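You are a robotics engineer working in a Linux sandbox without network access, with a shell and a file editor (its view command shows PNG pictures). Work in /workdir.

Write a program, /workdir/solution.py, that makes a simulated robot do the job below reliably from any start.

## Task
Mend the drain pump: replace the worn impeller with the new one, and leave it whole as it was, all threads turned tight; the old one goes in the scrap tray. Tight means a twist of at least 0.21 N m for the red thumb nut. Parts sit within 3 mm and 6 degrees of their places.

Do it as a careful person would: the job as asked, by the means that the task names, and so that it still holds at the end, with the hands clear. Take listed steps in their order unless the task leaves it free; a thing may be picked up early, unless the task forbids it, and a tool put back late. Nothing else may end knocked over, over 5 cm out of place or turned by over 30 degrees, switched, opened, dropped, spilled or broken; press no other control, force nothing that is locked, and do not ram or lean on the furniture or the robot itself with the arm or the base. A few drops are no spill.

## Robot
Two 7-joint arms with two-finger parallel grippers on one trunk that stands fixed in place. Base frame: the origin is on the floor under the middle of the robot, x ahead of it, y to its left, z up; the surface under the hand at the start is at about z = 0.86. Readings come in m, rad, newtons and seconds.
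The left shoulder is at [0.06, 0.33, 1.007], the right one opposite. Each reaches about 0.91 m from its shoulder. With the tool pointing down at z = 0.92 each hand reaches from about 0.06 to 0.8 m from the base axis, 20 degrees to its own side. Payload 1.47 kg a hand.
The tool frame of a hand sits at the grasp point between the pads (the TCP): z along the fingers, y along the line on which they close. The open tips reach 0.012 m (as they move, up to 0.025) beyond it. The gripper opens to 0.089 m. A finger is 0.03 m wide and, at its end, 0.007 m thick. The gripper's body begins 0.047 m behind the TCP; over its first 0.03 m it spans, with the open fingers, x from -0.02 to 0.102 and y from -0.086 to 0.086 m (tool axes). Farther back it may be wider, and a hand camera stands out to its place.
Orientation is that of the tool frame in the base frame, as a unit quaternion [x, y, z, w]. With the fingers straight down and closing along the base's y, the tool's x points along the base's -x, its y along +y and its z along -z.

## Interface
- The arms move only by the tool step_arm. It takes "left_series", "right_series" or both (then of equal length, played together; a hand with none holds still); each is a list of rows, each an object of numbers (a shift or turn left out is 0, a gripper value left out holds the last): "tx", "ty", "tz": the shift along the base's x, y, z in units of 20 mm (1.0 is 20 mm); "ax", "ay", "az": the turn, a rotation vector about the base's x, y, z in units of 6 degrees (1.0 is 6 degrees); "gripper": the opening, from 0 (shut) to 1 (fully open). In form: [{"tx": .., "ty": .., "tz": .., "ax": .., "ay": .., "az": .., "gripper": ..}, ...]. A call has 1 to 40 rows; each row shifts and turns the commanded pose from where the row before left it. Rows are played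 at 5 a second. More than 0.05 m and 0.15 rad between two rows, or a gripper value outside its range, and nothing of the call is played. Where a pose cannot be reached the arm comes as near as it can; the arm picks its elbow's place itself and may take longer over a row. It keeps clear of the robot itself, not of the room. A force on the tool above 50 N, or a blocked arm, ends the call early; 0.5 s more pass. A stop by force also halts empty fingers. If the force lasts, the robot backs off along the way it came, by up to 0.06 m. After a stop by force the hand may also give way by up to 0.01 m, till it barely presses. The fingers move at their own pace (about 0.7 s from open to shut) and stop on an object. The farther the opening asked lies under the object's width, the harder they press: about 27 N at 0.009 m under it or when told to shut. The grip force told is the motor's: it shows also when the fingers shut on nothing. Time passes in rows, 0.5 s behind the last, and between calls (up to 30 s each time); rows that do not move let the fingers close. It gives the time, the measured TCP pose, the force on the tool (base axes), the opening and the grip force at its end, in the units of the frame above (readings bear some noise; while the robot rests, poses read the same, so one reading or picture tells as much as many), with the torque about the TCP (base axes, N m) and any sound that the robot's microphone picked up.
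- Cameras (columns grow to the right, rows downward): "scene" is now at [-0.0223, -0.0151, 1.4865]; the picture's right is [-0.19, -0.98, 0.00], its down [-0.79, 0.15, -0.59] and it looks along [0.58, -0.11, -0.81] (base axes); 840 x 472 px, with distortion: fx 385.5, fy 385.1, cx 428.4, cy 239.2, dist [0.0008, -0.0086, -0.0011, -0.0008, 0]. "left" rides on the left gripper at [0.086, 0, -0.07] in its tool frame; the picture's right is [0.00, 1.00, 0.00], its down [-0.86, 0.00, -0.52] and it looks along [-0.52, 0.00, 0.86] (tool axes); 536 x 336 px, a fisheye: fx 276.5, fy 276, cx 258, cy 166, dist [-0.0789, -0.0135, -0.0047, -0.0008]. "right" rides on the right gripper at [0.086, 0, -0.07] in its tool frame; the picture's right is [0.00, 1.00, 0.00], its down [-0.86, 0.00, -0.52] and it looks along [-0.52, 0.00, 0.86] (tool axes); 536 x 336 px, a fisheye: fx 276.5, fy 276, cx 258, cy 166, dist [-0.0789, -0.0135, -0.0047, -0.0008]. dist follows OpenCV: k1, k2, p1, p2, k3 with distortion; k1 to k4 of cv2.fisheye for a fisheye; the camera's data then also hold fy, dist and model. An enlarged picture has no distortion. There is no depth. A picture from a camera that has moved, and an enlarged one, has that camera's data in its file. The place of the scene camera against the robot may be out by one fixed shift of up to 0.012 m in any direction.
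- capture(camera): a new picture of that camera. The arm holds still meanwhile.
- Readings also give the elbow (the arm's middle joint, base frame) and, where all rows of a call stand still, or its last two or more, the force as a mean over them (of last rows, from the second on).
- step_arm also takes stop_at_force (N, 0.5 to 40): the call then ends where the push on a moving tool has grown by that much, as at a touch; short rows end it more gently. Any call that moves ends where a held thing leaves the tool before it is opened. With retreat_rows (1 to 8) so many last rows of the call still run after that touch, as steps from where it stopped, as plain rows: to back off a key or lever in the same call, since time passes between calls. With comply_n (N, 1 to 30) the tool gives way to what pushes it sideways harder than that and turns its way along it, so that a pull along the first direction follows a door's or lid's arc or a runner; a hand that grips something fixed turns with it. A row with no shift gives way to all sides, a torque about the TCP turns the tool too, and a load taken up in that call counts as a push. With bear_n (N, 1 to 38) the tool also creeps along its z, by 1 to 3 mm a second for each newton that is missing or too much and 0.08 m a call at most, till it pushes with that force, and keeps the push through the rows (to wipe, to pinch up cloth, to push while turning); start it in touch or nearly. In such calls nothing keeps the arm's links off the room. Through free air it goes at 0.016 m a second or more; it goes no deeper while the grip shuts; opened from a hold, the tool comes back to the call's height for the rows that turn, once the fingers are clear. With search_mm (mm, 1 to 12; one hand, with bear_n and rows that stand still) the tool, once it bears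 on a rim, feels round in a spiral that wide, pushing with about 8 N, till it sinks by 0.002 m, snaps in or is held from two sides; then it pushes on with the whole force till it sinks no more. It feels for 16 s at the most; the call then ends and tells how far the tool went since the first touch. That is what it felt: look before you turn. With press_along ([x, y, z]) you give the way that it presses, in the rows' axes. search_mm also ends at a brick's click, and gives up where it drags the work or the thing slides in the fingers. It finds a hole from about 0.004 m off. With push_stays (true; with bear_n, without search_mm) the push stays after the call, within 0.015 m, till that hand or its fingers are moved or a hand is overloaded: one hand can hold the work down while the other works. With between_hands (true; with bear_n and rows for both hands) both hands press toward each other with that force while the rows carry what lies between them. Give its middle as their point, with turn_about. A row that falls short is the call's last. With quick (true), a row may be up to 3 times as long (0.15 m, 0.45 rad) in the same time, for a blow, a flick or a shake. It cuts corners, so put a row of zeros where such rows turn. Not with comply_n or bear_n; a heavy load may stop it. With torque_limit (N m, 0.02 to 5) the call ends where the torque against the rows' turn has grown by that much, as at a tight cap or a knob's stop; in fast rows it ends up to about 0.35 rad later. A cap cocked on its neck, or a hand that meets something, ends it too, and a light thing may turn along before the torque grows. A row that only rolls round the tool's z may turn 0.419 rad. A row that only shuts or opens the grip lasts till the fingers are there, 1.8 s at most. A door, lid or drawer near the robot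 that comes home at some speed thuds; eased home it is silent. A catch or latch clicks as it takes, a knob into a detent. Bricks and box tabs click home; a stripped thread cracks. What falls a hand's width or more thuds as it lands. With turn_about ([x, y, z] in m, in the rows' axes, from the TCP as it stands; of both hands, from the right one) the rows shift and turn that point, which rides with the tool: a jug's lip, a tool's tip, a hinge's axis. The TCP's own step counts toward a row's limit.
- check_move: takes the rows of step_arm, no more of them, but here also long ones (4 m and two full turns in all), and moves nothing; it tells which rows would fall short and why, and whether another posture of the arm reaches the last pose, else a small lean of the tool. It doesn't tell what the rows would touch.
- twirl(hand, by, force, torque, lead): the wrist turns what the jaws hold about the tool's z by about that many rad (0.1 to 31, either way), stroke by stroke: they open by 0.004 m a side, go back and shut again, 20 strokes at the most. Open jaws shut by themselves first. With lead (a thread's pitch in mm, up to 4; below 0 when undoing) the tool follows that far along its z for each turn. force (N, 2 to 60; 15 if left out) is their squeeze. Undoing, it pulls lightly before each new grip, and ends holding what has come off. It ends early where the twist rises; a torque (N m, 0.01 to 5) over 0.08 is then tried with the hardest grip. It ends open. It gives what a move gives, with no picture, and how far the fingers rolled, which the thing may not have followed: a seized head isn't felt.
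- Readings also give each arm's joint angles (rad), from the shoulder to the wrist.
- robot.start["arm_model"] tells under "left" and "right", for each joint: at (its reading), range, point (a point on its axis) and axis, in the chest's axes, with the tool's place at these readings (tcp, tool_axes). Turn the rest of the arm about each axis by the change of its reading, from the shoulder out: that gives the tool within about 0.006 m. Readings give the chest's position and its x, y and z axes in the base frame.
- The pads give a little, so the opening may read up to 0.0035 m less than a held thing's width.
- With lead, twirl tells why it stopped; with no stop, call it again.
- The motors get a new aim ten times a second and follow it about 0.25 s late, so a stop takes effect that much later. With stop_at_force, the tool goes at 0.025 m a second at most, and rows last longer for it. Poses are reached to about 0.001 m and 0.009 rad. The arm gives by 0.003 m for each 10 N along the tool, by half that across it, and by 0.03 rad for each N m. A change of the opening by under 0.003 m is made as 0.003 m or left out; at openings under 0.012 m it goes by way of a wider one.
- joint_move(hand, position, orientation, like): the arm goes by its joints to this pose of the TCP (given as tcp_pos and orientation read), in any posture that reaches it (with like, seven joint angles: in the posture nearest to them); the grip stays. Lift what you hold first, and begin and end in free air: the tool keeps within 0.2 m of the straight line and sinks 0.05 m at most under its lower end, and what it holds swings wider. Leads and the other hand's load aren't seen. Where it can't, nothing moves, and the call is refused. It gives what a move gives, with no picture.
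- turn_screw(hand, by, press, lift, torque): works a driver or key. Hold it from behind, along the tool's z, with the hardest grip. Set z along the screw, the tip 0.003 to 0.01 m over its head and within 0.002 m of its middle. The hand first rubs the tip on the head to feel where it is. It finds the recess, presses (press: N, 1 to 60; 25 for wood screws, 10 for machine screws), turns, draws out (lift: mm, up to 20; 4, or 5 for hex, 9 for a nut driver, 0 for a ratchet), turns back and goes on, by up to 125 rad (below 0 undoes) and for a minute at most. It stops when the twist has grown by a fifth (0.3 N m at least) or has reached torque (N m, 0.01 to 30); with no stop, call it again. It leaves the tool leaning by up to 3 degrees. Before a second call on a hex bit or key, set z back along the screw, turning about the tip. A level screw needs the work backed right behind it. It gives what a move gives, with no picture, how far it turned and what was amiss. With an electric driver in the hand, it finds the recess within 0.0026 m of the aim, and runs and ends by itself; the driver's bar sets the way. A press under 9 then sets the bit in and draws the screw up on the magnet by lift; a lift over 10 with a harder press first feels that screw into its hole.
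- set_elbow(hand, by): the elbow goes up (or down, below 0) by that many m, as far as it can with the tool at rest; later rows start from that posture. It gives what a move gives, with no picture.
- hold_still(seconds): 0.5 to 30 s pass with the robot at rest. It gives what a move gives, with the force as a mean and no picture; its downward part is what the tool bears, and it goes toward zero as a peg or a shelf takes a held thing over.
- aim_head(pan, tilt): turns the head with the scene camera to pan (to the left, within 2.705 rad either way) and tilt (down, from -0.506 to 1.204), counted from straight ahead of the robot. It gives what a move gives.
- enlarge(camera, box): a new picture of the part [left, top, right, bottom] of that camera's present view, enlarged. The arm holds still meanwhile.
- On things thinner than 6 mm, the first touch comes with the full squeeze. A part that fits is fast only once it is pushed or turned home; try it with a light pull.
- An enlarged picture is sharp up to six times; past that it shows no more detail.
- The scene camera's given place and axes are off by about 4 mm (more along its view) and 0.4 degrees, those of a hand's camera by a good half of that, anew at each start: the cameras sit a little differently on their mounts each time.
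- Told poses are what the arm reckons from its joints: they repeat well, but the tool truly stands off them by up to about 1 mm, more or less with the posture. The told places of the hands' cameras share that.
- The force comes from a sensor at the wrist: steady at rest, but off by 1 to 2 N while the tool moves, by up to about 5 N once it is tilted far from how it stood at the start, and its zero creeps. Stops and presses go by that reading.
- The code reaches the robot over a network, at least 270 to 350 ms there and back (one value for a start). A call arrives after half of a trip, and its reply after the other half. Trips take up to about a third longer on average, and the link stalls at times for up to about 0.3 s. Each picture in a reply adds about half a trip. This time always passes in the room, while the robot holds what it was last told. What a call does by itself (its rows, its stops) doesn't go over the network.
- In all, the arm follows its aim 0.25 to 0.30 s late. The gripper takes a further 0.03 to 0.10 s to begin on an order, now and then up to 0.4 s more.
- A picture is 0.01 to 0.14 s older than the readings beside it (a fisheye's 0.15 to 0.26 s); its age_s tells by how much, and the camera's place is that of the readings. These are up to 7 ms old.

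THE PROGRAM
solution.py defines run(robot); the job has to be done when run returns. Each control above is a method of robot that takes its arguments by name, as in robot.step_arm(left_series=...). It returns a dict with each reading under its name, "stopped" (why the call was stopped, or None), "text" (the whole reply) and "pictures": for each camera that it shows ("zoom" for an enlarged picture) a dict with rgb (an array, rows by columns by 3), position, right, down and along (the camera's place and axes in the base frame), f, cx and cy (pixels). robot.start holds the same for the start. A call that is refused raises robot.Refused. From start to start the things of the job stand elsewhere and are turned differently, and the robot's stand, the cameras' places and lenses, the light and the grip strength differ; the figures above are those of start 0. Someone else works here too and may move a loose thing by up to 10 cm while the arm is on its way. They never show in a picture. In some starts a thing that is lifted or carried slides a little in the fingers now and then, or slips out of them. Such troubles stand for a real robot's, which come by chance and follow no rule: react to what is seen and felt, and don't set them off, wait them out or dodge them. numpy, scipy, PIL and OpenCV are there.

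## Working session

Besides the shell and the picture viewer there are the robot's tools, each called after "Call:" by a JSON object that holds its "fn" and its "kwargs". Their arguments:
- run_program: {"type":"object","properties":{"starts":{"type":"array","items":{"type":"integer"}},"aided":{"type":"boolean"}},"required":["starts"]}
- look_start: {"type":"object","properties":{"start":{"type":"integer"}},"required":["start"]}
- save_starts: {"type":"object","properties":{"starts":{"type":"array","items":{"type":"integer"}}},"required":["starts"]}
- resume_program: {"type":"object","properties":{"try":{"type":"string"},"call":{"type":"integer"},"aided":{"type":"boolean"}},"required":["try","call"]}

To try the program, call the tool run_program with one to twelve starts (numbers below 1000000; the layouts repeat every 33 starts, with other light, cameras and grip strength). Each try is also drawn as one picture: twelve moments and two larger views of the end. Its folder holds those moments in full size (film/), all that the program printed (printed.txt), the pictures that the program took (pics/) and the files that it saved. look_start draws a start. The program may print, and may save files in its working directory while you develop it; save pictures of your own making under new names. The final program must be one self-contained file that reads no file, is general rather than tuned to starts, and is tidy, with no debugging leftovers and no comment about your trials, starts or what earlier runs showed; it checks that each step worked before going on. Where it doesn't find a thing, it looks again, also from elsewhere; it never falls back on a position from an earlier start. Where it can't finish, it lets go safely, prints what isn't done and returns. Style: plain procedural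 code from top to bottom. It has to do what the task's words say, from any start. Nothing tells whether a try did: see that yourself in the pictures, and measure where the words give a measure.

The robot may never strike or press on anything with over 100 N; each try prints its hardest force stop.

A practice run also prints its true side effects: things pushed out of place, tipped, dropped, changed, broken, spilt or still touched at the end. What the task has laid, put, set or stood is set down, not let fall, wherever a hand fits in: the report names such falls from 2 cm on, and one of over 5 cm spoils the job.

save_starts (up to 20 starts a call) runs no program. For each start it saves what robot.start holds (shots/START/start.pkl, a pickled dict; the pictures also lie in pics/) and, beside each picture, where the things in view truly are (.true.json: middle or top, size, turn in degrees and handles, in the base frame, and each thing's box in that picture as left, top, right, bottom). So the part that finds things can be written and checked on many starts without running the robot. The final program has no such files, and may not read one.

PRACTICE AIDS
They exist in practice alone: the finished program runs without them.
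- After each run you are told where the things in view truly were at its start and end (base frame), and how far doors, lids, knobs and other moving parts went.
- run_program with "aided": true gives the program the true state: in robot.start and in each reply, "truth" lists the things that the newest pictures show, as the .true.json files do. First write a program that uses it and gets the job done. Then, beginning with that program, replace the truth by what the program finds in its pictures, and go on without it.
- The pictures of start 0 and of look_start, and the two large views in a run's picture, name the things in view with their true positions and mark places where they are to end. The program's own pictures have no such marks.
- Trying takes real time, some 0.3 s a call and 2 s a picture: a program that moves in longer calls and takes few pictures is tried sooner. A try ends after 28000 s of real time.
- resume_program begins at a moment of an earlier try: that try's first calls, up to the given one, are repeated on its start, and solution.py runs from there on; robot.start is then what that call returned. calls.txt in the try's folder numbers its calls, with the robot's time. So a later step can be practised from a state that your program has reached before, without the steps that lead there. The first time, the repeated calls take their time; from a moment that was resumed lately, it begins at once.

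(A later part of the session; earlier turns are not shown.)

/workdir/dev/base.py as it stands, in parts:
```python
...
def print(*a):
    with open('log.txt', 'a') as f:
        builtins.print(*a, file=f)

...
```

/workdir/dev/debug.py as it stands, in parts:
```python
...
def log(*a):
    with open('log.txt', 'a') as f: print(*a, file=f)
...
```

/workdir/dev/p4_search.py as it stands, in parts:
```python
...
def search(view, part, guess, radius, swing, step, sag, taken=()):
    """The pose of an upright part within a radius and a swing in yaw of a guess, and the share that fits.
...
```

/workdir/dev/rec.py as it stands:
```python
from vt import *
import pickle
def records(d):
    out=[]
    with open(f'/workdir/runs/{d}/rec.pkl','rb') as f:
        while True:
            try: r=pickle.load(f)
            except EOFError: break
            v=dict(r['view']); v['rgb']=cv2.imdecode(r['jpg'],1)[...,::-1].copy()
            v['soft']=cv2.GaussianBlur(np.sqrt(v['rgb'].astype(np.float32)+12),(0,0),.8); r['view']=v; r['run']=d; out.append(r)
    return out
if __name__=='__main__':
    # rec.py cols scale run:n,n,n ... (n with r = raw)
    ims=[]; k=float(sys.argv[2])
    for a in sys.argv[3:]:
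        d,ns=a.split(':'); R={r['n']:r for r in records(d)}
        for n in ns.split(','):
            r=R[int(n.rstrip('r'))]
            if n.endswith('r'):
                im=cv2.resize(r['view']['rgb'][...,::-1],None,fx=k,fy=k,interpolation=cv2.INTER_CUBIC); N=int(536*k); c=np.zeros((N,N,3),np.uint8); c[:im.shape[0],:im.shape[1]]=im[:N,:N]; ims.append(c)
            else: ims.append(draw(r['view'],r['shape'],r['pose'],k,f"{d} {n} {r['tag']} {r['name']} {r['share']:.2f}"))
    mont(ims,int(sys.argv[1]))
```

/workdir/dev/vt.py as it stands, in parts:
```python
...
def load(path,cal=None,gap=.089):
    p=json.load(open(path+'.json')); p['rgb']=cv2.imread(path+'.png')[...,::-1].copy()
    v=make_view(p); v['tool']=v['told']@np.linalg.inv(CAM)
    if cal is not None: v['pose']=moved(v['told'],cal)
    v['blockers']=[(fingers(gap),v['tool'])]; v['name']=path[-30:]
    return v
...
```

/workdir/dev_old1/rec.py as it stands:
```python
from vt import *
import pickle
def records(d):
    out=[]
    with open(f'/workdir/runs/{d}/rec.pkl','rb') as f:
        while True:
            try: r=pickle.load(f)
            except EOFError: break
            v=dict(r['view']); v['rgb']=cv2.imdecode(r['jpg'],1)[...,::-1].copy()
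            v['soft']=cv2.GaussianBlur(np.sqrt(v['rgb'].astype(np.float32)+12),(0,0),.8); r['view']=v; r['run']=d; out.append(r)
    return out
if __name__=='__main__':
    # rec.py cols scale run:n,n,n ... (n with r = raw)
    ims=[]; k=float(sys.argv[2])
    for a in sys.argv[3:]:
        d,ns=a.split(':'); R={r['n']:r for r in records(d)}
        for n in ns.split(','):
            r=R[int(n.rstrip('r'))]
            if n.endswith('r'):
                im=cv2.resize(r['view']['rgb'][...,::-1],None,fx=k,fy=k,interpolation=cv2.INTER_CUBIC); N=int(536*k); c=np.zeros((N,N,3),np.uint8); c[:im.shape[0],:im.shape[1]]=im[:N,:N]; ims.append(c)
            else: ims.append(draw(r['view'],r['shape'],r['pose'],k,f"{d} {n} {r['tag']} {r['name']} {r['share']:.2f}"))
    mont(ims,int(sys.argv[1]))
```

View /workdir/runs/026_start46/film/07_155s.png

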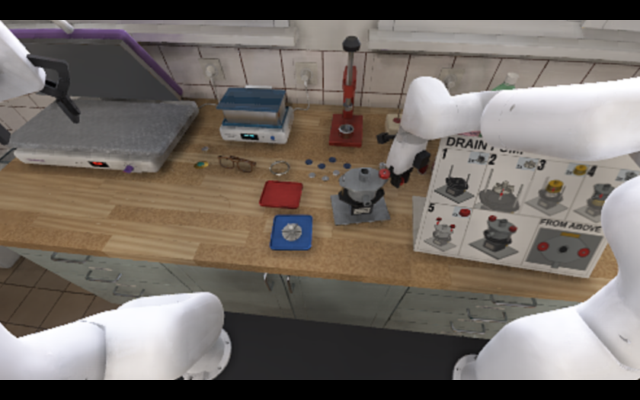

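View /workdir/runs/026_start49/film.png

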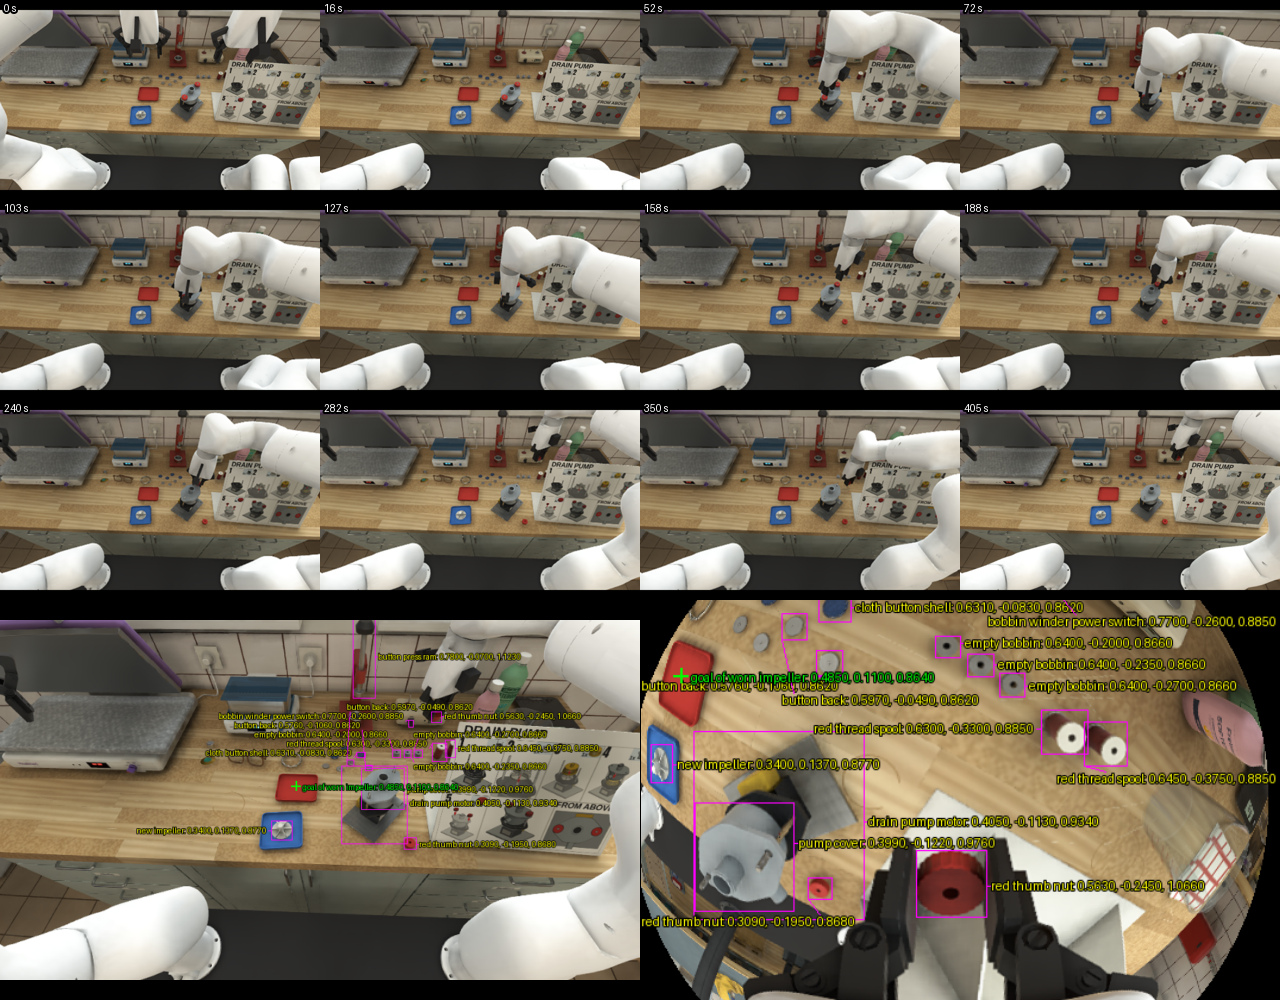

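```bash
cd /workdir && cat > tmp/el.py <<'E'
import pickle,glob,numpy as np
for f in sorted(glob.glob('runs/026_*/state[2-9].pkl')):
    j=pickle.load(open(f,'rb'))['job']; n=j['now']
    p=np.array(n['right_tcp_pos']); e=np.array(n['right_elbow'])
    if p[2]<0.96:
        d=e-p
        sh=np.array([0.06,-0.33])-p[:2]
        print(f[5:], np.round(p,3), np.round(e,3), 'dist',round(np.hypot(*d[:2]),3),'dir',round(np.degrees(np.arctan2(-d[1],-d[0]))),'bearing',round(np.degrees(np.arctan2(-sh[1],-sh[0]))), np.round(n['right_joint angles'],2))
E
python tmp/el.py; cat dev/plan.py; cat tmp/summ2.py; python - <<'E'
import json,glob
for s in (13,16,32,15):
    f=glob.glob(f'/workdir/shots/{s}/pics/*scene*.true.json')[0]
    t=json.load(open(f))
    t=t if isinstance(t,list) else t.get('things',t)
    for x in t:
        if 'leaf' in x['name'] or 'motor' in x['name']: print(s,x)
E
```

```text
026_start1/state2.pkl [0.347 0.115 0.919] [ 0.149 -0.242  1.277] dist 0.408 dir 61 bearing 57 [ 0.61  0.27  0.43  1.87 -0.13  1.03 -0.09]
026_start1/state3.pkl [ 0.62  -0.198  0.918] [ 0.213 -0.277  1.257] dist 0.414 dir 11 bearing 13 [ 0.4   0.4  -0.2   1.66  0.09  1.09 -1.11]
026_start1/state5.pkl [0.468 0.092 0.95 ] [ 0.18  -0.217  1.255] dist 0.422 dir 47 bearing 46 [ 0.72  0.41  0.1   1.55 -0.05  1.18  0.03]
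026_start34/state2.pkl [0.468 0.084 0.918] [ 0.193 -0.228  1.253] dist 0.416 dir 49 bearing 45 [ 0.57  0.43  0.26  1.64 -0.12  1.1   0.08]
026_start34/state3.pkl [ 0.578 -0.06   0.918] [ 0.201 -0.234  1.251] dist 0.415 dir 25 bearing 27 [ 0.66  0.44 -0.23  1.62  0.11  1.11 -0.07]
026_start35/state2.pkl [0.492 0.06  0.918] [ 0.195 -0.231  1.253] dist 0.416 dir 44 bearing 42 [ 0.57  0.42  0.2   1.64 -0.09  1.09  0.23]
026_start35/state3.pkl [ 0.404 -0.054  0.919] [ 0.088 -0.301  1.302] dist 0.402 dir 38 bearing 39 [ 0.24 -0.04  0.43  2.24  0.03  0.94 -0.72]
026_start35/state5.pkl [ 0.612 -0.211  0.95 ] [ 0.207 -0.313  1.266] dist 0.418 dir 14 bearing 12 [ 0.04  0.34  0.21  1.65 -0.09  1.16 -0.99]
026_start45/state2.pkl [ 0.628 -0.332  0.918] [ 0.214 -0.317  1.261] dist 0.414 dir -2 bearing 0 [ 0.13  0.37 -0.16  1.71  0.05  1.07 -0.04]
026_start45/state3.pkl [ 0.46  -0.308  0.918] [ 0.062 -0.328  1.305] dist 0.398 dir 3 bearing 3 [ 0.02 -0.17  0.03  2.38  0.01  0.94 -1.93]
026_start45/state5.pkl [ 0.548 -0.308  0.95 ] [ 0.137 -0.328  1.295] dist 0.411 dir 3 bearing 3 [0.   0.08 0.04 1.99 0.   1.08 1.4 ]
026_start49/state2.pkl [ 0.307 -0.196  0.915] [-0.045 -0.406  1.275] dist 0.41 dir 31 bearing 28 [ 0.59 -0.63 -0.09  2.74 -0.06  1.01 -1.7 ]
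026_start50/state2.pkl [ 0.404 -0.156  0.918] [ 0.035 -0.309  1.303] dist 0.399 dir 23 bearing 27 [ 0.03 -0.24  0.43  2.42  0.12  0.94 -0.09]
026_start50/state3.pkl [ 0.619 -0.172  0.918] [ 0.228 -0.314  1.252] dist 0.417 dir 20 bearing 16 [-0.01  0.44  0.35  1.64 -0.18  1.1   0.12]
026_start50/state5.pkl [ 0.381 -0.076  0.949] [ 0.045 -0.311  1.304] dist 0.409 dir 35 bearing 38 [ 0.22 -0.2   0.43  2.28  0.09  1.04  1.32]
026_start52/state2.pkl [ 0.244 -0.661  0.912] [ 0.034 -0.324  1.303] dist 0.397 dir -58 bearing -61 [-0.79 -0.25 -0.27  2.46 -0.08  0.92 -0.81]
026_start52/state3.pkl [0.396 0.123 0.918] [ 0.205 -0.246  1.253] dist 0.415 dir 63 bearing 53 [ 0.31  0.45  0.74  1.72 -0.34  1.1   1.09]
026_start52/state5.pkl [0.413 0.003 0.95 ] [ 0.12  -0.289  1.296] dist 0.413 dir 45 bearing 43 [ 0.19  0.08  0.58  2.01 -0.04  1.06  0.37]
026_start56/state2.pkl [ 0.596 -0.164  0.917] [ 0.197 -0.27   1.264] dist 0.413 dir 15 bearing 17 [ 0.49  0.35 -0.22  1.74  0.08  1.06  0.65]
026_start56/state3.pkl [0.484 0.067 0.918] [ 0.152 -0.187  1.252] dist 0.418 dir 37 bearing 43 [ 1.14  0.44 -0.46  1.65  0.22  1.09 -0.31]
026_start56/state5.pkl [ 0.348 -0.02   0.95 ] [ 0.082 -0.331  1.304] dist 0.41 dir 49 bearing 47 [ 1.26 -0.14 -0.42  2.23 -0.07  1.04  0.05]
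026_start57/state2.pkl [0.411 0.084 0.918] [ 0.171 -0.25   1.271] dist 0.411 dir 54 bearing 50 [ 0.45  0.31  0.46  1.82 -0.16  1.04 -0.24]
026_start57/state3.pkl [0.436 0.133 0.918] [ 0.19  -0.206  1.244] dist 0.419 dir 54 bearing 51 [ 0.69  0.48  0.25  1.56 -0.12  1.12  0.08]
026_start57/state5.pkl [0.371 0.029 0.95 ] [ 0.104 -0.283  1.298] dist 0.411 dir 49 bearing 49 [ 0.61  0.04  0.26  2.04 -0.02  1.06 -1.38]
from rec import *
import time
for f in ('p5_motion','p6_space','p7_look'): exec(open(f'/workdir/dev/{f}.py').read())
def log(*a): print('   ', *a[:3], end='')
def chart(job,spots={}):
    b=np.array(job['bare'],float); t=np.array(job['tall'],float)
    im=np.zeros(b.shape+(3,),np.uint8); im[b>0]=(90,130,170); im[job['clutter']==0]=(70,70,70); im[t==0]=(0,0,160)
    R=reaches('right',GRID[...,:2],1.1); L=reaches('left',GRID[...,:2],1.1)
    im[R^ndimage.binary_erosion(R)]=(0,255,0); im[L^ndimage.binary_erosion(L)]=(255,100,0)
    im=cv2.resize(im[::-1,::-1],None,fx=2,fy=2,interpolation=cv2.INTER_NEAREST)
    px=lambda p:(int((.7-p[1])/CELL*2),int((.9-p[0])/CELL*2))
    for n,p in job['at'].items(): cv2.circle(im,px(p[:2,3]),int(PARTS[n]['radius']/CELL*2),(255,255,255) if n in ('pump','tray','new impeller') else (0,255,255),1)
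    return im[40:,100:]
ims=[]
for d in sys.argv[1:]:
    job=pickle.load(open(f'/workdir/runs/{d}/state1.pkl','rb'))['job']
    v=[r for r in records(d) if r['tag']=='scan'][2]['view']; v['pose']=frame(job['scene shift'])@v['told']
    map_worktop(job,v); print(d,end=''); t0=time.time()
    for n in NUTS+('cover','strainer','worn impeller'):
        del job['fitted'][n]
        if n=='worn impeller' and 'left' not in (hand_for(job,'tray'),hand_for(job,'new impeller')): break
        try:
            xy=choose_spot(job,n); y=choose_yaw(job,'right',xy,TABLE+PARTS[n]['hold'],PARTS[n]['opening'],bearing('right',xy)); job['at'][n]=upright(xy,TABLE)
        except RuntimeError as e: print(e)
    print(f' {time.time()-t0:.1f}s', [np.round(np.diff(free_arc(job,n))[0],1) for n in NUTS]); ims.append(chart(job))
while len(ims)%3: ims.append(ims[0]*0)
cv2.imwrite('/workdir/tmp/a.png',np.vstack([np.hstack(ims[i:i+3]) for i in range(0,len(ims),3)]))
import json,pickle,glob,numpy as np
for s in range(33):
    seen={}
    for c in ['scene','left','right']:
        for t in json.load(open(f'shots/{s}/pics/000_{c}.true.json'))['things']:
            seen[t['name']]=t
    print(s,' | '.join(f"{n[:6]} {seen[n]['centre'][0]:.3f} {seen[n]['centre'][1]:.3f} z{seen[n]['foot_top_z'][0]:.3f} {seen[n]['yaw']:.0f}" if n in seen else '-' for n in ['drain pump motor','new impeller','scrap tray','pump leaflet']))
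13 {'name': 'drain pump motor', 'centre': [0.459, -0.028, 0.934], 'size': [0.16, 0.11, 0.148], 'yaw': -77.0, 'tilt': 0, 'foot_top_z': [0.86, 1.008], 'box': [410, 196, 500, 280]}
13 {'name': 'pump leaflet', 'centre': [0.408, -0.39, 0.993], 'size': [0.42, 0.193, 0.265], 'yaw': -95.0, 'tilt': 0, 'foot_top_z': [0.86, 1.125], 'box': [530, 139, 859, 339]}
16 {'name': 'drain pump motor', 'centre': [0.406, -0.114, 0.934], 'size': [0.16, 0.11, 0.148], 'yaw': -39.0, 'tilt': 0, 'foot_top_z': [0.86, 1.008], 'box': [458, 184, 542, 283]}
16 {'name': 'pump leaflet', 'centre': [0.404, -0.467, 0.993], 'size': [0.42, 0.193, 0.265], 'yaw': -94.0, 'tilt': 0, 'foot_top_z': [0.86, 1.125], 'box': [562, 127, 865, 310]}
32 {'name': 'drain pump motor', 'centre': [0.443, -0.144, 0.934], 'size': [0.16, 0.11, 0.148], 'yaw': -80.0, 'tilt': 0, 'foot_top_z': [0.86, 1.008], 'box': [435, 204, 510, 273]}
32 {'name': 'pump leaflet', 'centre': [0.37, -0.528, 0.993], 'size': [0.42, 0.193, 0.265], 'yaw': -91.0, 'tilt': 0, 'foot_top_z': [0.86, 1.125], 'box': [538, 160, 799, 307]}
15 {'name': 'drain pump motor', 'centre': [0.545, -0.082, 0.934], 'size': [0.16, 0.11, 0.148], 'yaw': -131.0, 'tilt': 0, 'foot_top_z': [0.86, 1.008], 'box': [425, 200, 498, 280]}
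15 {'name': 'pump leaflet', 'centre': [0.5, -0.498, 0.993], 'size': [0.42, 0.193, 0.265], 'yaw': -83.0, 'tilt': 0, 'foot_top_z': [0.86, 1.125], 'box': [533, 161, 759, 307]}
```

View /workdir/runs/026_start52/film.png

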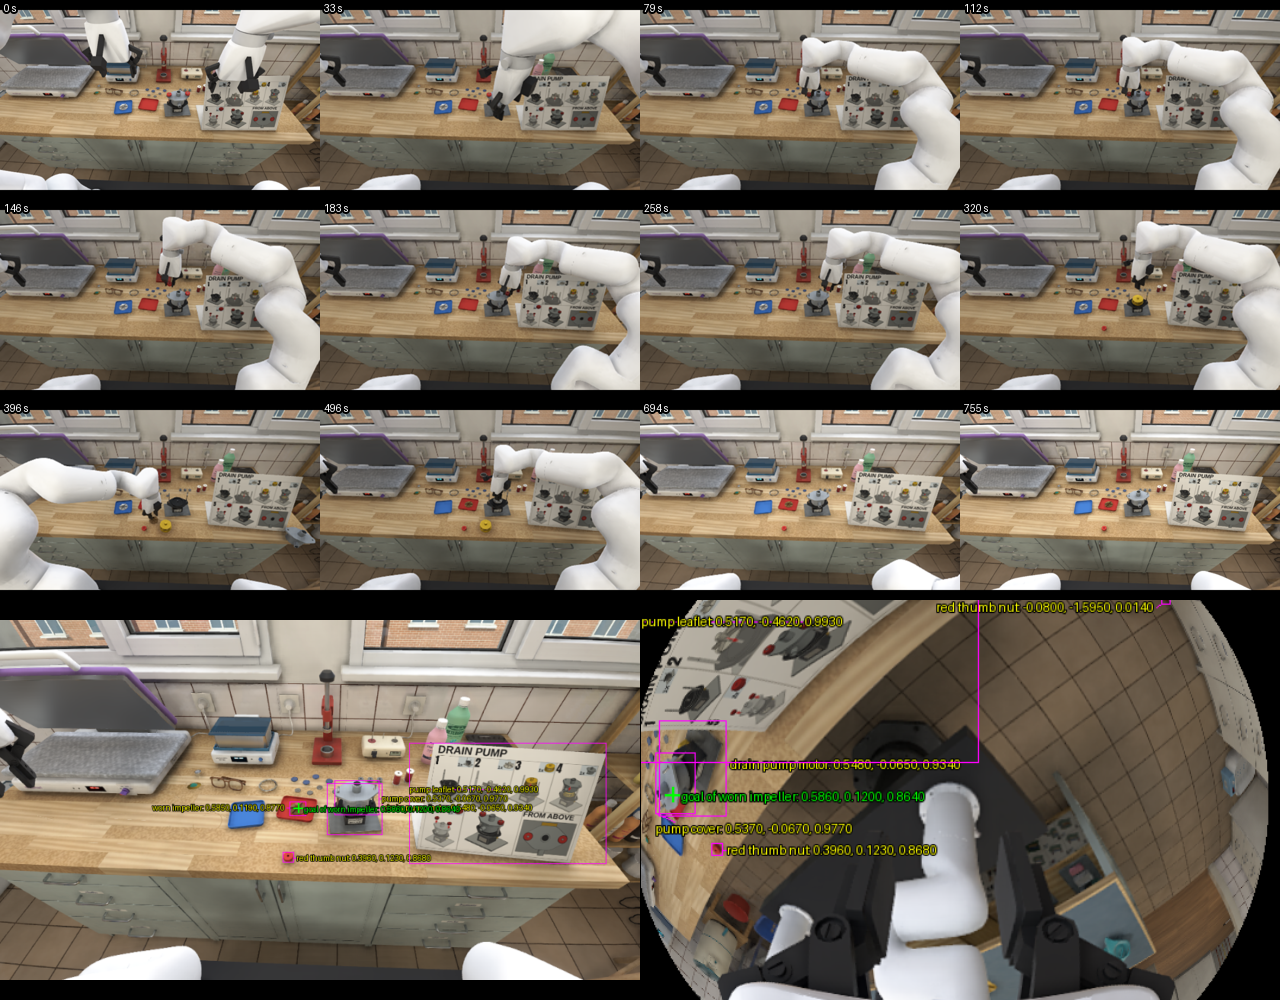

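```bash
cd /workdir && grep -n -A22 -m1 "^spots" runs/026_start52/log.txt | cut -c1-220; python dev/plan.py 026_start52 026_start48 026_start46 026_start49 026_start65 026_start45
```

```text
53:spots 0.021 10 {'cover': [0.364, -0.7], 'strainer': [0.412, 0.004], 'worn impeller': [0.46, 0.076], 'first nut': [0.244, -0.66], 'second nut': [0.396, 0.124]}
54-  [46] t=154 r n=24 p=[244.8, -660.3, 1091.2] yaw=-10.4 e=[0.8, -0.3, 1.2] F=[0.2, 0.2, -0.2] T=[-0.02, 0.02, 0.0] g=27.6  
55-bare 1.0 0.049 0.028
56-  [48] t=158 r n=6 p=[244.4, -660.7, 927.0] yaw=-10.9 e=[0.4, -0.7, -0.0] F=[0.3, 0.4, -0.5] T=[-0.03, 0.04, 0.02] g=27.6  
57-  <12> hold first nut share=1.00 at=[244.6, -660.8, 900.0] yaw=-175.9 tilt=0.2 err=[0.6, 0.2, 0.0] dyaw=-129.9 truetilt=0
58-  [50] t=161 r n=7 p=[242.8, -660.8, 892.7] yaw=-10.8 e=[-1.0, -0.5, -0.2] F=[0.0, 0.2, -0.5] T=[-0.01, 0.0, 0.01] g=27.6 {'stop_at_force': 4} 
59-  [51] t=164 r n=11 p=[244.6, -660.6, 882.0] yaw=-10.8 e=[0.8, -0.3, 0.1] F=[0.2, 0.1, -0.1] T=[0.0, 0.03, 0.02] g=27.6 {'stop_at_force': 3} 
60-set down first nut [ 0.2448 -0.6603  0.8551]
61-  [52] t=166 r n=2 p=[244.5, -660.6, 882.1] yaw=-10.8 e=[0.2, -0.1, 0.2] F=[0.2, 0.2, -0.1] T=[-0.01, 0.02, 0.02] g=37.6  
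62-  [53] t=167 r n=3 p=[244.3, -660.7, 912.3] yaw=-10.8 e=[0.0, -0.2, 0.4] F=[0.1, 0.4, -0.5] T=[-0.04, 0.0, 0.01] g=37.6  
63-===== step 2 take off the second nut calls=53 t=167.1 wall=307
64-  [54] t=173 r n=22 p=[543.5, -117.9, 1074.4] yaw=6.2 e=[-0.1, 1.0, -0.6] F=[0.1, 0.4, -0.3] T=[-0.04, 0.0, 0.01] g=37.6  
65-  <13> glance pump share=0.87 at=[548.5, -65.5, 859.4] yaw=-83.7 tilt=0.3 err=[0.2, -0.3, -0.6] dyaw=0.3 truetilt=0
66-  <14> inspect second nut share=0.84 at=[553.8, -117.8, 986.4] yaw=-83.7 tilt=0.4 err=[-0.2, 0.2, -0.6] dyaw=0.3 truetilt=0
67-height second nut -0.9
68-  [56] t=176 r n=7 p=[554.4, -117.3, 1075.3] yaw=-45.5 e=[0.5, 0.6, 0.3] F=[0.2, 0.4, -0.6] T=[-0.01, 0.04, 0.01] g=37.6  
69-  [57] t=178 r n=1 p=[552.7, -117.9, 1039.8] yaw=-45.3 e=[-1.2, -0.0, 0.1] F=[0.1, -0.1, 0.0] T=[0.02, 0.03, 0.01] g=37.6  
70-  [58] t=179 r n=5 p=[554.3, -117.7, 1016.4] yaw=-45.3 e=[0.4, 0.2, 0.7] F=[0.0, 0.3, -0.1] T=[-0.04, 0.0, 0.02] g=37.6 {'stop_at_force': 6} 
71-  [59] t=183 r n=11 p=[552.9, -116.8, 1016.9] yaw=155.0 e=[-1.2, 1.0, 0.2] F=[-0.8, 2.6, -0.1] T=[-0.15, 0.09, 0.01] g=27.6  
72-  [60] t=186 r n=11 p=[553.4, -118.1, 1016.3] yaw=-45.8 e=[-0.5, -0.2, 0.6] F=[0.2, 0.3, -0.3] T=[-0.02, 0.02, 0.02] g=37.6  
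73-  [61] t=190 r n=11 p=[553.2, -116.9, 1016.7] yaw=155.4 e=[-0.4, 1.1, 0.1] F=[-1.9, 1.5, 0.0] T=[0.0, -0.01, 0.01] g=27.2  
74-  [62] t=193 r n=11 p=[554.6, -118.5, 1016.1] yaw=-45.6 e=[0.7, -0.6, 0.4] F=[0.1, 0.1, -0.3] T=[0.0, 0.02, 0.02] g=38.4  
75-  [63] t=194 r n=1 p=[553.4, -117.2, 1016.2] yaw=-45.4 e=[-0.5, 0.7, 0.5] F=[-0.1, 0.1, -0.4] T=[0.01, 0.0, 0.01] g=38.4  
026_start52    spots 0.021 10    spots 0.021 10    spots 0.021 9    spots 0.021 3    spots 0.021 0 5.2s [np.float64(4.6), np.float64(3.5)]
026_start48    spots 0.021 6    spots 0.021 5    spots 0.021 5    spots 0.021 0    spots 0.021 0 5.9s [np.float64(4.6), np.float64(4.6)]
026_start46    spots 0.006 0    spots 0.009 11    spots 0.009 15    spots 0.009 9    spots 0.009 0 5.1s [np.float64(4.6), np.float64(3.7)]
026_start49    spots 0.006 0    spots 0.006 0    spots 0.006 0    spots 0.013 0    spots 0.021 0 4.7s [np.float64(4.6), np.float64(3.6)]
026_start65    spots 0.021 0    spots 0.021 0    spots 0.021 0    spots 0.021 0    spots 0.021 0 6.1s [np.float64(4.6), np.float64(4.6)]
026_start45    spots 0.021 0    spots 0.021 0    spots 0.021 0    spots 0.021 0    spots 0.021 0 5.9s [np.float64(4.6), np.float64(4.6)]
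```

View /workdir/tmp/a.png

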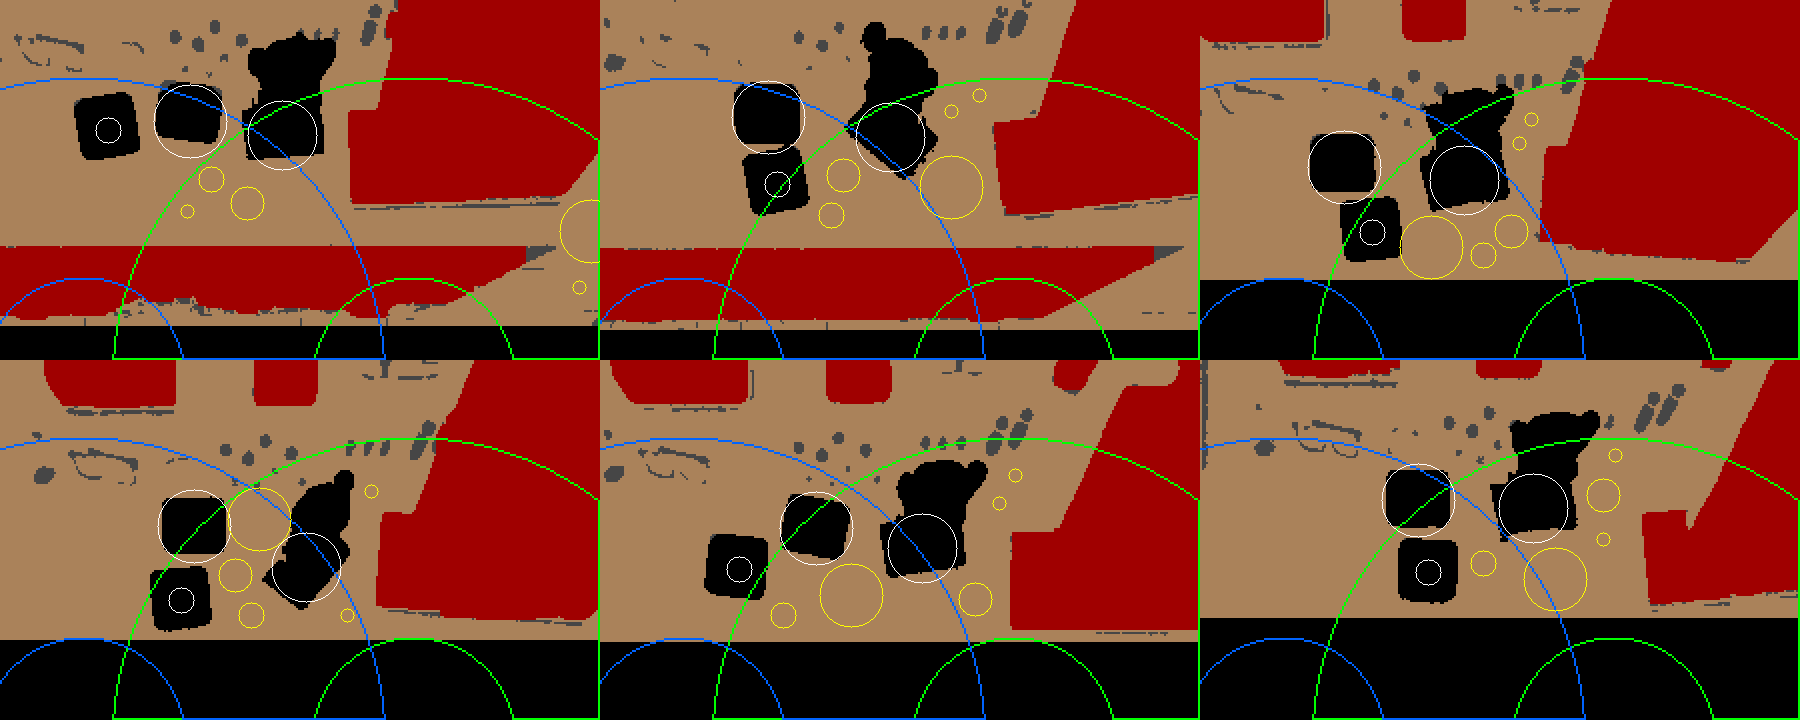

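```bash
cd /workdir && cat > tmp/imp.py <<'E'
import sys,re
for d in sys.argv[1:]:
    print('##',d)
    L=open(f'runs/{d}/log.txt').read().split('===== step 6')[1].split('===== step 7')[0].split('\n')
    py=0; h=None; last=''; prev=''
    for l in L:
        m=re.search(r'glance pump share=(\S+) at=(\[.*?\]) yaw=(\S+) .*err=(\[.*?\])',l)
        if m: py=float(m[3]); perr=m[4]; pat=eval(m[2])
        m=re.search(r'(hold|slid) new impeller share=(\S+) at=\S+ \S+ \S+ yaw=(\S+) tilt=(\S+) err=(\[.*?\]) dyaw=(\S+) truetilt=(\S+)',l)
        if m: h=m
        if l.startswith('  ['): last=l
        if l.startswith(('lowered','rubbed')):
            F=re.search(r'p=(\[.*?\]) yaw=(\S+).*F=(\[.*?\]) T=(\[.*?\])',last)
            print(l[:7],l.split()[-1],'| tool-pump',round((float(F[2])-py)%360),'perr',perr,'|',h[1],h[2],'herr',h[5],'dyaw',h[6],'tilt',h[4],h[7],'F',F[3],F[4])
E
python tmp/imp.py 026_start45 | head -16;  python tmp/imp.py 026_start57 | head -12; python tmp/imp.py 026_start50 026_start35 026_start52 026_start56 026_start1
```

```text
## 026_start45
lowered 13.0 | tool-pump 148 perr [-0.6, 1.5, -0.3] | hold 0.91 herr [0.2, 0.3, 0.2] dyaw -7.8 tilt 0.4 0 F [1.7, 0.7, -1.7] [-0.02, -0.02, 0.01]
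lowered 13.3 | tool-pump 142 perr [-0.3, 1.3, -0.4] | hold 0.89 herr [-0.2, 1.0, -0.1] dyaw -1.3 tilt 0.3 0 F [1.6, 0.7, -1.2] [-0.05, 0.01, 0.0]
lowered 13.7 | tool-pump 141 perr [-0.3, 1.5, -0.3] | hold 0.86 herr [0.2, 0.2, -0.1] dyaw -1.3 tilt 0.1 0 F [0.2, -0.1, -2.1] [0.0, 0.03, 0.02]
lowered 14.7 | tool-pump 142 perr [-0.2, 1.2, -0.2] | hold 0.90 herr [-0.4, 0.8, -0.2] dyaw -1.6 tilt 0.1 0 F [0.4, -0.3, -0.5] [-0.01, 0.06, 0.01]
lowered 13.0 | tool-pump 142 perr [-0.6, 1.5, -0.1] | hold 0.86 herr [-0.3, 0.5, 0.1] dyaw -1.3 tilt 0.1 0 F [1.2, 0.2, -0.1] [0.01, -0.04, 0.01]
lowered 13.4 | tool-pump 142 perr [-0.3, 1.0, -0.1] | hold 0.89 herr [0.0, 0.5, -0.3] dyaw -1.8 tilt 0.1 0 F [1.3, 0.2, -1.0] [0.03, -0.02, 0.01]
lowered 15.7 | tool-pump 142 perr [-0.3, 1.3, -0.3] | hold 0.88 herr [-0.2, 0.6, -0.6] dyaw -1.5 tilt 0.5 0 F [-0.1, 0.1, -0.1] [-0.01, 0.0, 0.01]
lowered 16.0 | tool-pump 142 perr [-0.6, 1.4, -0.5] | hold 0.89 herr [-0.5, 0.5, -0.2] dyaw -1.3 tilt 0.6 1 F [-0.1, -0.1, 0.3] [0.02, 0.02, 0.02]
lowered 13.6 | tool-pump 142 perr [-0.4, 1.3, 0.4] | hold 0.92 herr [-0.6, 0.2, -0.1] dyaw -1.3 tilt 0.8 1 F [-0.2, -0.6, -2.8] [-0.03, 0.11, 0.0]
lowered 13.1 | tool-pump 142 perr [-0.3, 1.2, -0.3] | hold 0.89 herr [-0.6, 0.1, -0.2] dyaw -1.6 tilt 0.2 0 F [2.1, 0.7, -1.4] [0.0, 0.02, 0.01]
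lowered 16.0 | tool-pump 142 perr [-0.3, 1.5, -0.5] | hold 0.88 herr [-0.6, 1.0, -0.2] dyaw -1.9 tilt 0.2 0 F [0.2, 0.2, 0.2] [-0.02, 0.05, 0.01]
lowered 13.6 | tool-pump 142 perr [-0.9, 1.1, -0.4] | hold 0.88 herr [-0.7, 0.2, -0.4] dyaw -0.9 tilt 0.4 0 F [2.2, 0.8, -3.0] [-0.02, -0.04, 0.0]
lowered 16.2 | tool-pump 142 perr [-0.4, 1.9, -0.2] | hold 0.89 herr [-0.1, 1.1, -0.3] dyaw -1.4 tilt 0.7 1 F [0.0, 0.0, 0.3] [0.01, 0.02, 0.01]
lowered 16.3 | tool-pump 142 perr [-0.7, 1.6, -0.6] | hold 0.89 herr [-0.4, 0.8, -0.9] dyaw -0.5 tilt 0.7 1 F [0.5, 0.0, 0.8] [0.01, 0.1, 0.01]
lowered 12.8 | tool-pump 142 perr [-0.4, 1.3, -0.2] | hold 0.91 herr [-0.4, 0.3, -0.6] dyaw -1.4 tilt 0.3 0 F [0.8, -0.1, -0.4] [0.0, -0.06, 0.02]
## 026_start57
lowered 15.9 | tool-pump 140 perr [0.5, 0.9, -0.2] | hold 0.89 herr [0.3, 0.1, -0.2] dyaw -0.4 tilt 0.2 0 F [0.3, -0.2, 0.6] [0.02, 0.05, 0.0]
lowered 16.1 | tool-pump 136 perr [0.5, 0.5, -0.1] | hold 0.90 herr [0.2, 0.2, -0.1] dyaw -1.0 tilt 0.3 1 F [-0.4, -0.2, 0.1] [0.03, -0.04, 0.01]
lowered 15.3 | tool-pump 136 perr [0.6, 0.4, 0.2] | hold 0.92 herr [-0.0, -0.6, -0.1] dyaw -0.7 tilt 0.3 1 F [-0.2, 0.3, 0.5] [-0.01, 0.09, 0.01]
lowered 16.0 | tool-pump 136 perr [0.6, 0.8, -0.2] | hold 0.91 herr [0.1, -0.1, 0.1] dyaw -0.7 tilt 0.1 0 F [0.0, 0.0, 0.3] [-0.01, 0.01, 0.01]
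lowered 15.1 | tool-pump 136 perr [0.7, 0.7, -0.2] | hold 0.91 herr [-0.5, -0.0, -0.2] dyaw -0.9 tilt 0.3 1 F [-0.2, -0.1, 0.3] [-0.03, 0.01, 0.01]
lowered 15.8 | tool-pump 136 perr [0.6, 0.8, -0.1] | hold 0.92 herr [-0.7, -0.1, -0.4] dyaw -0.4 tilt 0.1 1 F [-0.1, 0.2, 0.7] [-0.07, 0.05, 0.02]
lowered 15.3 | tool-pump 136 perr [0.7, 0.4, 0.2] | hold 0.89 herr [-0.7, -0.3, -0.0] dyaw -0.2 tilt 0.3 1 F [-0.3, -0.2, 0.4] [-0.04, 0.03, 0.02]
lowered 15.6 | tool-pump 136 perr [0.4, 0.7, 0.1] | hold 0.88 herr [-0.0, -0.5, -0.8] dyaw -0.3 tilt 0.1 1 F [-0.2, -0.3, 0.4] [-0.05, 0.04, 0.02]
lowered 15.3 | tool-pump 133 perr [0.6, 0.5, 0.1] | hold 0.90 herr [-0.4, 0.3, -0.5] dyaw -1.0 tilt 0.5 1 F [-0.5, 0.0, 0.3] [-0.02, 0.01, 0.01]
lowered 15.0 | tool-pump 131 perr [0.4, 0.1, -0.5] | hold 0.90 herr [-0.4, -0.3, -0.1] dyaw -0.8 tilt 0.2 1 F [-0.5, 0.0, 0.3] [0.02, 0.04, 0.02]
lowered 15.9 | tool-pump 131 perr [0.3, 0.6, -0.1] | hold 0.91 herr [-0.2, 0.2, -0.8] dyaw -0.3 tilt 0.2 1 F [-0.4, 0.1, 0.9] [-0.01, -0.04, 0.02]
## 026_start50
lowered 14.9 | tool-pump 48 perr [0.3, 0.4, -0.4] | hold 0.91 herr [-0.7, 0.2, -0.0] dyaw 1.0 tilt 0.6 0 F [-0.3, 0.5, 0.2] [-0.08, -0.03, 0.03]
lowered 13.1 | tool-pump 48 perr [0.2, -0.0, -0.8] | hold 0.93 herr [-0.1, -0.2, -0.4] dyaw 1.5 tilt 0.4 0 F [-0.5, 0.9, 1.0] [-0.1, -0.08, 0.03]
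lowered 15.8 | tool-pump 47 perr [0.8, 0.1, -0.1] | hold 0.94 herr [-0.2, 0.3, 0.3] dyaw 1.0 tilt 0.2 0 F [-0.3, 0.7, 0.5] [-0.1, -0.04, 0.03]
lowered 15.7 | tool-pump 48 perr [0.9, -0.0, -0.3] | hold 0.91 herr [-0.3, -0.7, -0.3] dyaw 1.3 tilt 0.4 0 F [-0.3, 0.3, 0.6] [-0.06, -0.02, 0.03]
lowered 12.3 | tool-pump 47 perr [0.6, -0.3, -0.5] | hold 0.91 herr [-0.5, 0.1, 0.1] dyaw 1.4 tilt 0.5 0 F [0.1, 1.6, -0.3] [-0.06, -0.12, 0.03]
lowered 14.8 | tool-pump 48 perr [0.3, 0.1, -0.4] | hold 0.92 herr [-0.4, 0.2, -0.6] dyaw 1.5 tilt 0.2 0 F [-1.0, 0.2, 0.7] [-0.02, -0.08, 0.02]
lowered 14.5 | tool-pump 47 perr [0.5, -0.1, -0.5] | hold 0.92 herr [-0.2, 0.1, -0.6] dyaw 1.1 tilt 0.1 0 F [-0.5, 0.0, 0.3] [-0.05, -0.07, 0.02]
lowered 11.8 | tool-pump 47 perr [0.2, -0.0, -0.5] | hold 0.91 herr [-0.1, -0.6, 0.1] dyaw 1.4 tilt 0.5 1 F [0.6, 1.4, -1.7] [0.02, -0.06, 0.03]
rubbed  4.0 | tool-pump 48 perr [0.2, -0.0, -0.5] | hold 0.91 herr [-0.1, -0.6, 0.1] dyaw 1.4 tilt 0.5 1 F [-2.4, 0.4, 4.7] [-0.05, -0.01, 0.02]
lowered 14.5 | tool-pump 47 perr [0.6, -0.0, -0.2] | hold 0.92 herr [-0.0, -0.5, -0.2] dyaw 1.1 tilt 0.4 1 F [-0.7, 0.4, 0.1] [-0.01, -0.01, 0.03]
lowered 15.6 | tool-pump 47 perr [0.7, -0.1, -0.3] | hold 0.90 herr [-0.3, -0.5, -0.5] dyaw 0.8 tilt 0.3 1 F [-0.5, 0.3, 0.8] [-0.05, -0.06, 0.03]
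lowered 14.4 | tool-pump 47 perr [0.5, -0.2, 0.1] | hold 0.89 herr [-0.8, -0.4, -0.1] dyaw 1.2 tilt 0.4 1 F [-0.5, 0.3, 0.1] [-0.03, -0.07, 0.03]
lowered 10.9 | tool-pump 47 perr [0.5, 0.2, -0.2] | hold 0.92 herr [0.0, -0.1, -0.7] dyaw 1.6 tilt 0.3 1 F [0.1, 1.0, -2.1] [0.02, -0.11, 0.03]
rubbed  -0.5 | tool-pump 47 perr [0.5, 0.2, -0.2] | hold 0.92 herr [0.0, -0.1, -0.7] dyaw 1.6 tilt 0.3 1 F [-6.7, -4.2, 17.2] [-0.26, 0.13, -0.04]
## 026_start35
lowered 13.0 | tool-pump 51 perr [-0.0, -0.5, -0.2] | hold 0.92 herr [-0.4, 0.3, -0.6] dyaw 0.6 tilt 0.4 0 F [0.6, 0.6, -0.8] [0.02, -0.12, 0.02]
lowered 13.0 | tool-pump 51 perr [-0.3, -0.0, -0.3] | hold 0.94 herr [-0.3, -0.6, -0.0] dyaw 0.5 tilt 0.3 0 F [0.4, 0.5, -0.4] [-0.03, -0.11, 0.01]
lowered 13.5 | tool-pump 51 perr [-0.1, -0.6, -0.0] | hold 0.95 herr [-0.3, -0.5, 0.4] dyaw 0.3 tilt 0.3 0 F [-0.3, 0.4, -0.1] [-0.02, -0.14, 0.01]
lowered 13.8 | tool-pump 51 perr [-0.1, -0.5, -0.2] | hold 0.94 herr [-0.6, -0.7, 0.1] dyaw 1.5 tilt 0.1 0 F [-0.8, 0.6, 0.5] [-0.09, -0.13, 0.02]
lowered 10.5 | tool-pump 52 perr [-0.0, -0.6, -0.1] | hold 0.94 herr [-0.4, -0.3, 0.3] dyaw 1.2 tilt 0.1 0 F [0.6, 0.8, -2.3] [-0.02, -0.1, 0.01]
rubbed  -0.7 | tool-pump 52 perr [-0.0, -0.6, -0.1] | hold 0.94 herr [-0.4, -0.3, 0.3] dyaw 1.2 tilt 0.1 0 F [-7.8, -4.3, 17.6] [-0.15, 0.09, 0.04]
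## 026_start52
lowered 15.6 | tool-pump 137 perr [-0.2, -0.8, -0.1] | hold 0.90 herr [-1.5, -0.3, -0.5] dyaw -1.7 tilt 0.2 1 F [-0.2, 0.1, 0.5] [-0.02, 0.0, 0.01]
lowered 15.0 | tool-pump 138 perr [-0.1, -0.6, -0.4] | hold 0.93 herr [-0.8, -0.6, 0.1] dyaw -1.9 tilt 0.3 1 F [-0.4, 0.1, 0.2] [0.01, 0.04, 0.01]
lowered 15.8 | tool-pump 137 perr [-0.1, -0.9, -0.2] | hold 0.90 herr [-0.9, -0.4, 0.3] dyaw -1.5 tilt 0.3 1 F [0.0, 0.0, 0.3] [0.0, 0.0, 0.0]
lowered 15.3 | tool-pump 137 perr [-0.0, -0.3, -1.0] | hold 0.91 herr [-0.7, 0.4, 0.2] dyaw -1.5 tilt 0.6 0 F [0.0, -0.1, 0.1] [0.02, 0.02, 0.02]
lowered 0.4 | tool-pump 137 perr [-0.1, -0.9, -0.5] | hold 0.90 herr [-0.4, -0.1, 0.3] dyaw -1.4 tilt 0.2 0 F [0.3, 0.5, -2.8] [0.01, 0.0, 0.0]
rubbed  -0.6 | tool-pump 137 perr [-0.1, -0.9, -0.5] | hold 0.90 herr [-0.4, -0.1, 0.3] dyaw -1.4 tilt 0.2 0 F [-4.5, -2.0, 16.0] [-0.06, 0.15, -0.03]
## 026_start56
lowered 15.1 | tool-pump 132 perr [-0.0, 0.5, 0.0] | hold 0.91 herr [-0.8, -0.6, 0.2] dyaw -1.4 tilt 0.3 0 F [0.5, -0.3, -0.2] [0.04, 0.09, 0.02]
lowered 0.5 | tool-pump 132 perr [0.1, 0.0, -0.1] | hold 0.90 herr [0.2, -0.7, -0.5] dyaw -1.4 tilt 0.3 1 F [0.7, -0.6, 0.8] [0.1, 0.01, 0.05]
rubbed  0.2 | tool-pump 132 perr [0.1, 0.0, -0.1] | hold 0.90 herr [0.2, -0.7, -0.5] dyaw -1.4 tilt 0.3 1 F [-1.7, -2.3, 6.9] [-0.04, 0.19, 0.04]
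## 026_start1
lowered 14.3 | tool-pump 136 perr [-0.3, 0.6, -0.2] | hold 0.89 herr [-0.3, -0.3, 0.0] dyaw -1.1 tilt 0.2 0 F [0.4, -0.4, -1.0] [-0.07, -0.08, 0.01]
lowered 12.6 | tool-pump 136 perr [-0.1, 0.2, -0.1] | hold 0.93 herr [-0.3, -0.3, 0.0] dyaw -0.3 tilt 0.1 0 F [0.9, 1.2, -1.1] [-0.01, -0.1, -0.01]
lowered 11.9 | tool-pump 136 perr [-0.2, 0.0, -0.3] | hold 0.92 herr [-0.4, -0.6, 0.3] dyaw -1.1 tilt 0.4 0 F [1.2, 1.5, -2.3] [0.01, -0.1, 0.01]
rubbed  -0.9 | tool-pump 136 perr [-0.2, 0.0, -0.3] | hold 0.92 herr [-0.4, -0.6, 0.3] dyaw -1.1 tilt 0.4 0 F [-2.6, -3.2, 12.1] [-0.14, 0.02, -0.03]
```

```bash
cd /workdir && python tmp/summ2.py | sed 's/z0\.8[0-9]* //g; s/drain /P/; s/new im/N/; s/scrap /T/; s/pump l/L/' ; grep -n "glance pump" runs/026_start57/log.txt | sed -n 9,11p | cut -c1-60
```

```text
0 P 0.362 -0.203 -119 | N 0.326 0.132 96 | T 0.439 -0.034 179 | L 0.345 -0.576 -92
1 P 0.385 -0.021 -98 | N 0.402 0.239 100 | T 0.535 0.210 90 | L 0.439 -0.392 -89
2 P 0.546 -0.078 -64 | N 0.448 0.188 112 | T 0.585 0.160 90 | L 0.515 -0.490 -89
3 P 0.392 -0.143 -98 | N 0.350 0.062 84 | T 0.485 0.160 90 | L 0.386 -0.511 -90
4 P 0.386 -0.179 -77 | N 0.308 0.022 84 | T 0.435 0.060 90 | -
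5 P 0.465 -0.065 -121 | N 0.397 0.138 100 | T 0.535 0.110 90 | L 0.421 -0.516 -92
6 P 0.425 -0.068 -83 | N 0.308 0.202 84 | T 0.435 0.160 90 | -
7 P 0.470 -0.068 -81 | N 0.379 0.128 83 | T 0.535 0.110 90 | L 0.432 -0.505 -87
8 P 0.445 -0.111 -126 | N 0.391 0.132 84 | T 0.535 0.110 90 | L 0.457 -0.523 -88
9 P 0.353 -0.018 -91 | N 0.348 0.191 104 | T 0.485 0.160 90 | -
10 P 0.409 -0.096 -137 | N 0.354 0.118 89 | T 0.485 0.160 90 | L 0.416 -0.487 -90
11 P 0.424 -0.023 -84 | N 0.309 0.170 87 | T 0.435 0.210 90 | -
12 P 0.523 -0.169 -80 | N 0.394 0.041 88 | T 0.535 0.060 90 | -
13 P 0.459 -0.028 -77 | N 0.355 0.154 95 | T 0.485 0.210 90 | L 0.408 -0.390 -95
14 P 0.374 -0.167 -78 | N 0.283 0.096 100 | T 0.435 0.160 90 | L 0.356 -0.504 -95
15 P 0.545 -0.082 -131 | N 0.453 0.144 101 | T 0.585 0.160 90 | L 0.500 -0.498 -83
16 P 0.406 -0.114 -39 | N 0.340 0.137 95 | T 0.485 0.110 90 | L 0.404 -0.467 -94
17 P 0.478 0.030 -77 | N 0.381 0.233 85 | - | -
18 P 0.472 -0.019 -86 | N 0.408 0.148 93 | T 0.535 0.160 90 | L 0.450 -0.432 -93
19 P 0.548 -0.065 -84 | N 0.557 0.281 99 | T 0.586 0.120 82 | L 0.501 -0.406 -89
20 P 0.367 -0.077 -132 | N 0.347 0.117 107 | T 0.485 0.110 90 | -
21 P 0.455 -0.147 -87 | N 0.463 0.096 92 | T 0.585 0.060 90 | L 0.501 -0.552 -86
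22 P 0.411 -0.184 -112 | N 0.358 0.143 91 | T 0.431 -0.019 -1 | L 0.335 -0.608 -88
23 P 0.347 -0.166 -88 | N 0.354 0.110 105 | T 0.489 -0.056 -79 | L 0.391 -0.571 -95
24 P 0.459 -0.056 -124 | N 0.399 0.251 87 | T 0.535 0.210 90 | L 0.439 -0.400 -83
25 P 0.321 -0.067 -75 | N 0.295 0.155 104 | T 0.435 0.160 90 | -
26 P 0.350 -0.191 -140 | N 0.296 0.034 65 | T 0.435 0.010 90 | L 0.342 -0.585 -82
27 P 0.424 -0.147 -107 | N 0.300 0.067 92 | T 0.435 0.110 90 | -
28 P 0.469 -0.139 -97 | N 0.349 0.042 103 | T 0.485 0.060 90 | -
29 P 0.395 -0.058 -93 | N 0.358 0.181 84 | T 0.485 0.160 90 | L 0.404 -0.510 -95
30 P 0.412 -0.240 -45 | N 0.344 0.100 100 | T 0.485 0.060 90 | -
31 P 0.438 -0.040 -55 | N 0.380 0.135 99 | T 0.535 0.160 90 | -
32 P 0.443 -0.144 -80 | N 0.402 0.220 83 | T 0.480 0.066 78 | L 0.370 -0.528 -91
278:  <42> glance pump share=0.91 at=[459.8, -56.4, 860.2] y
288:  <44> glance pump share=0.90 at=[459.8, -56.1, 859.8] y
296:  <46> glance pump share=0.89 at=[459.9, -56.2, 859.8] y
```

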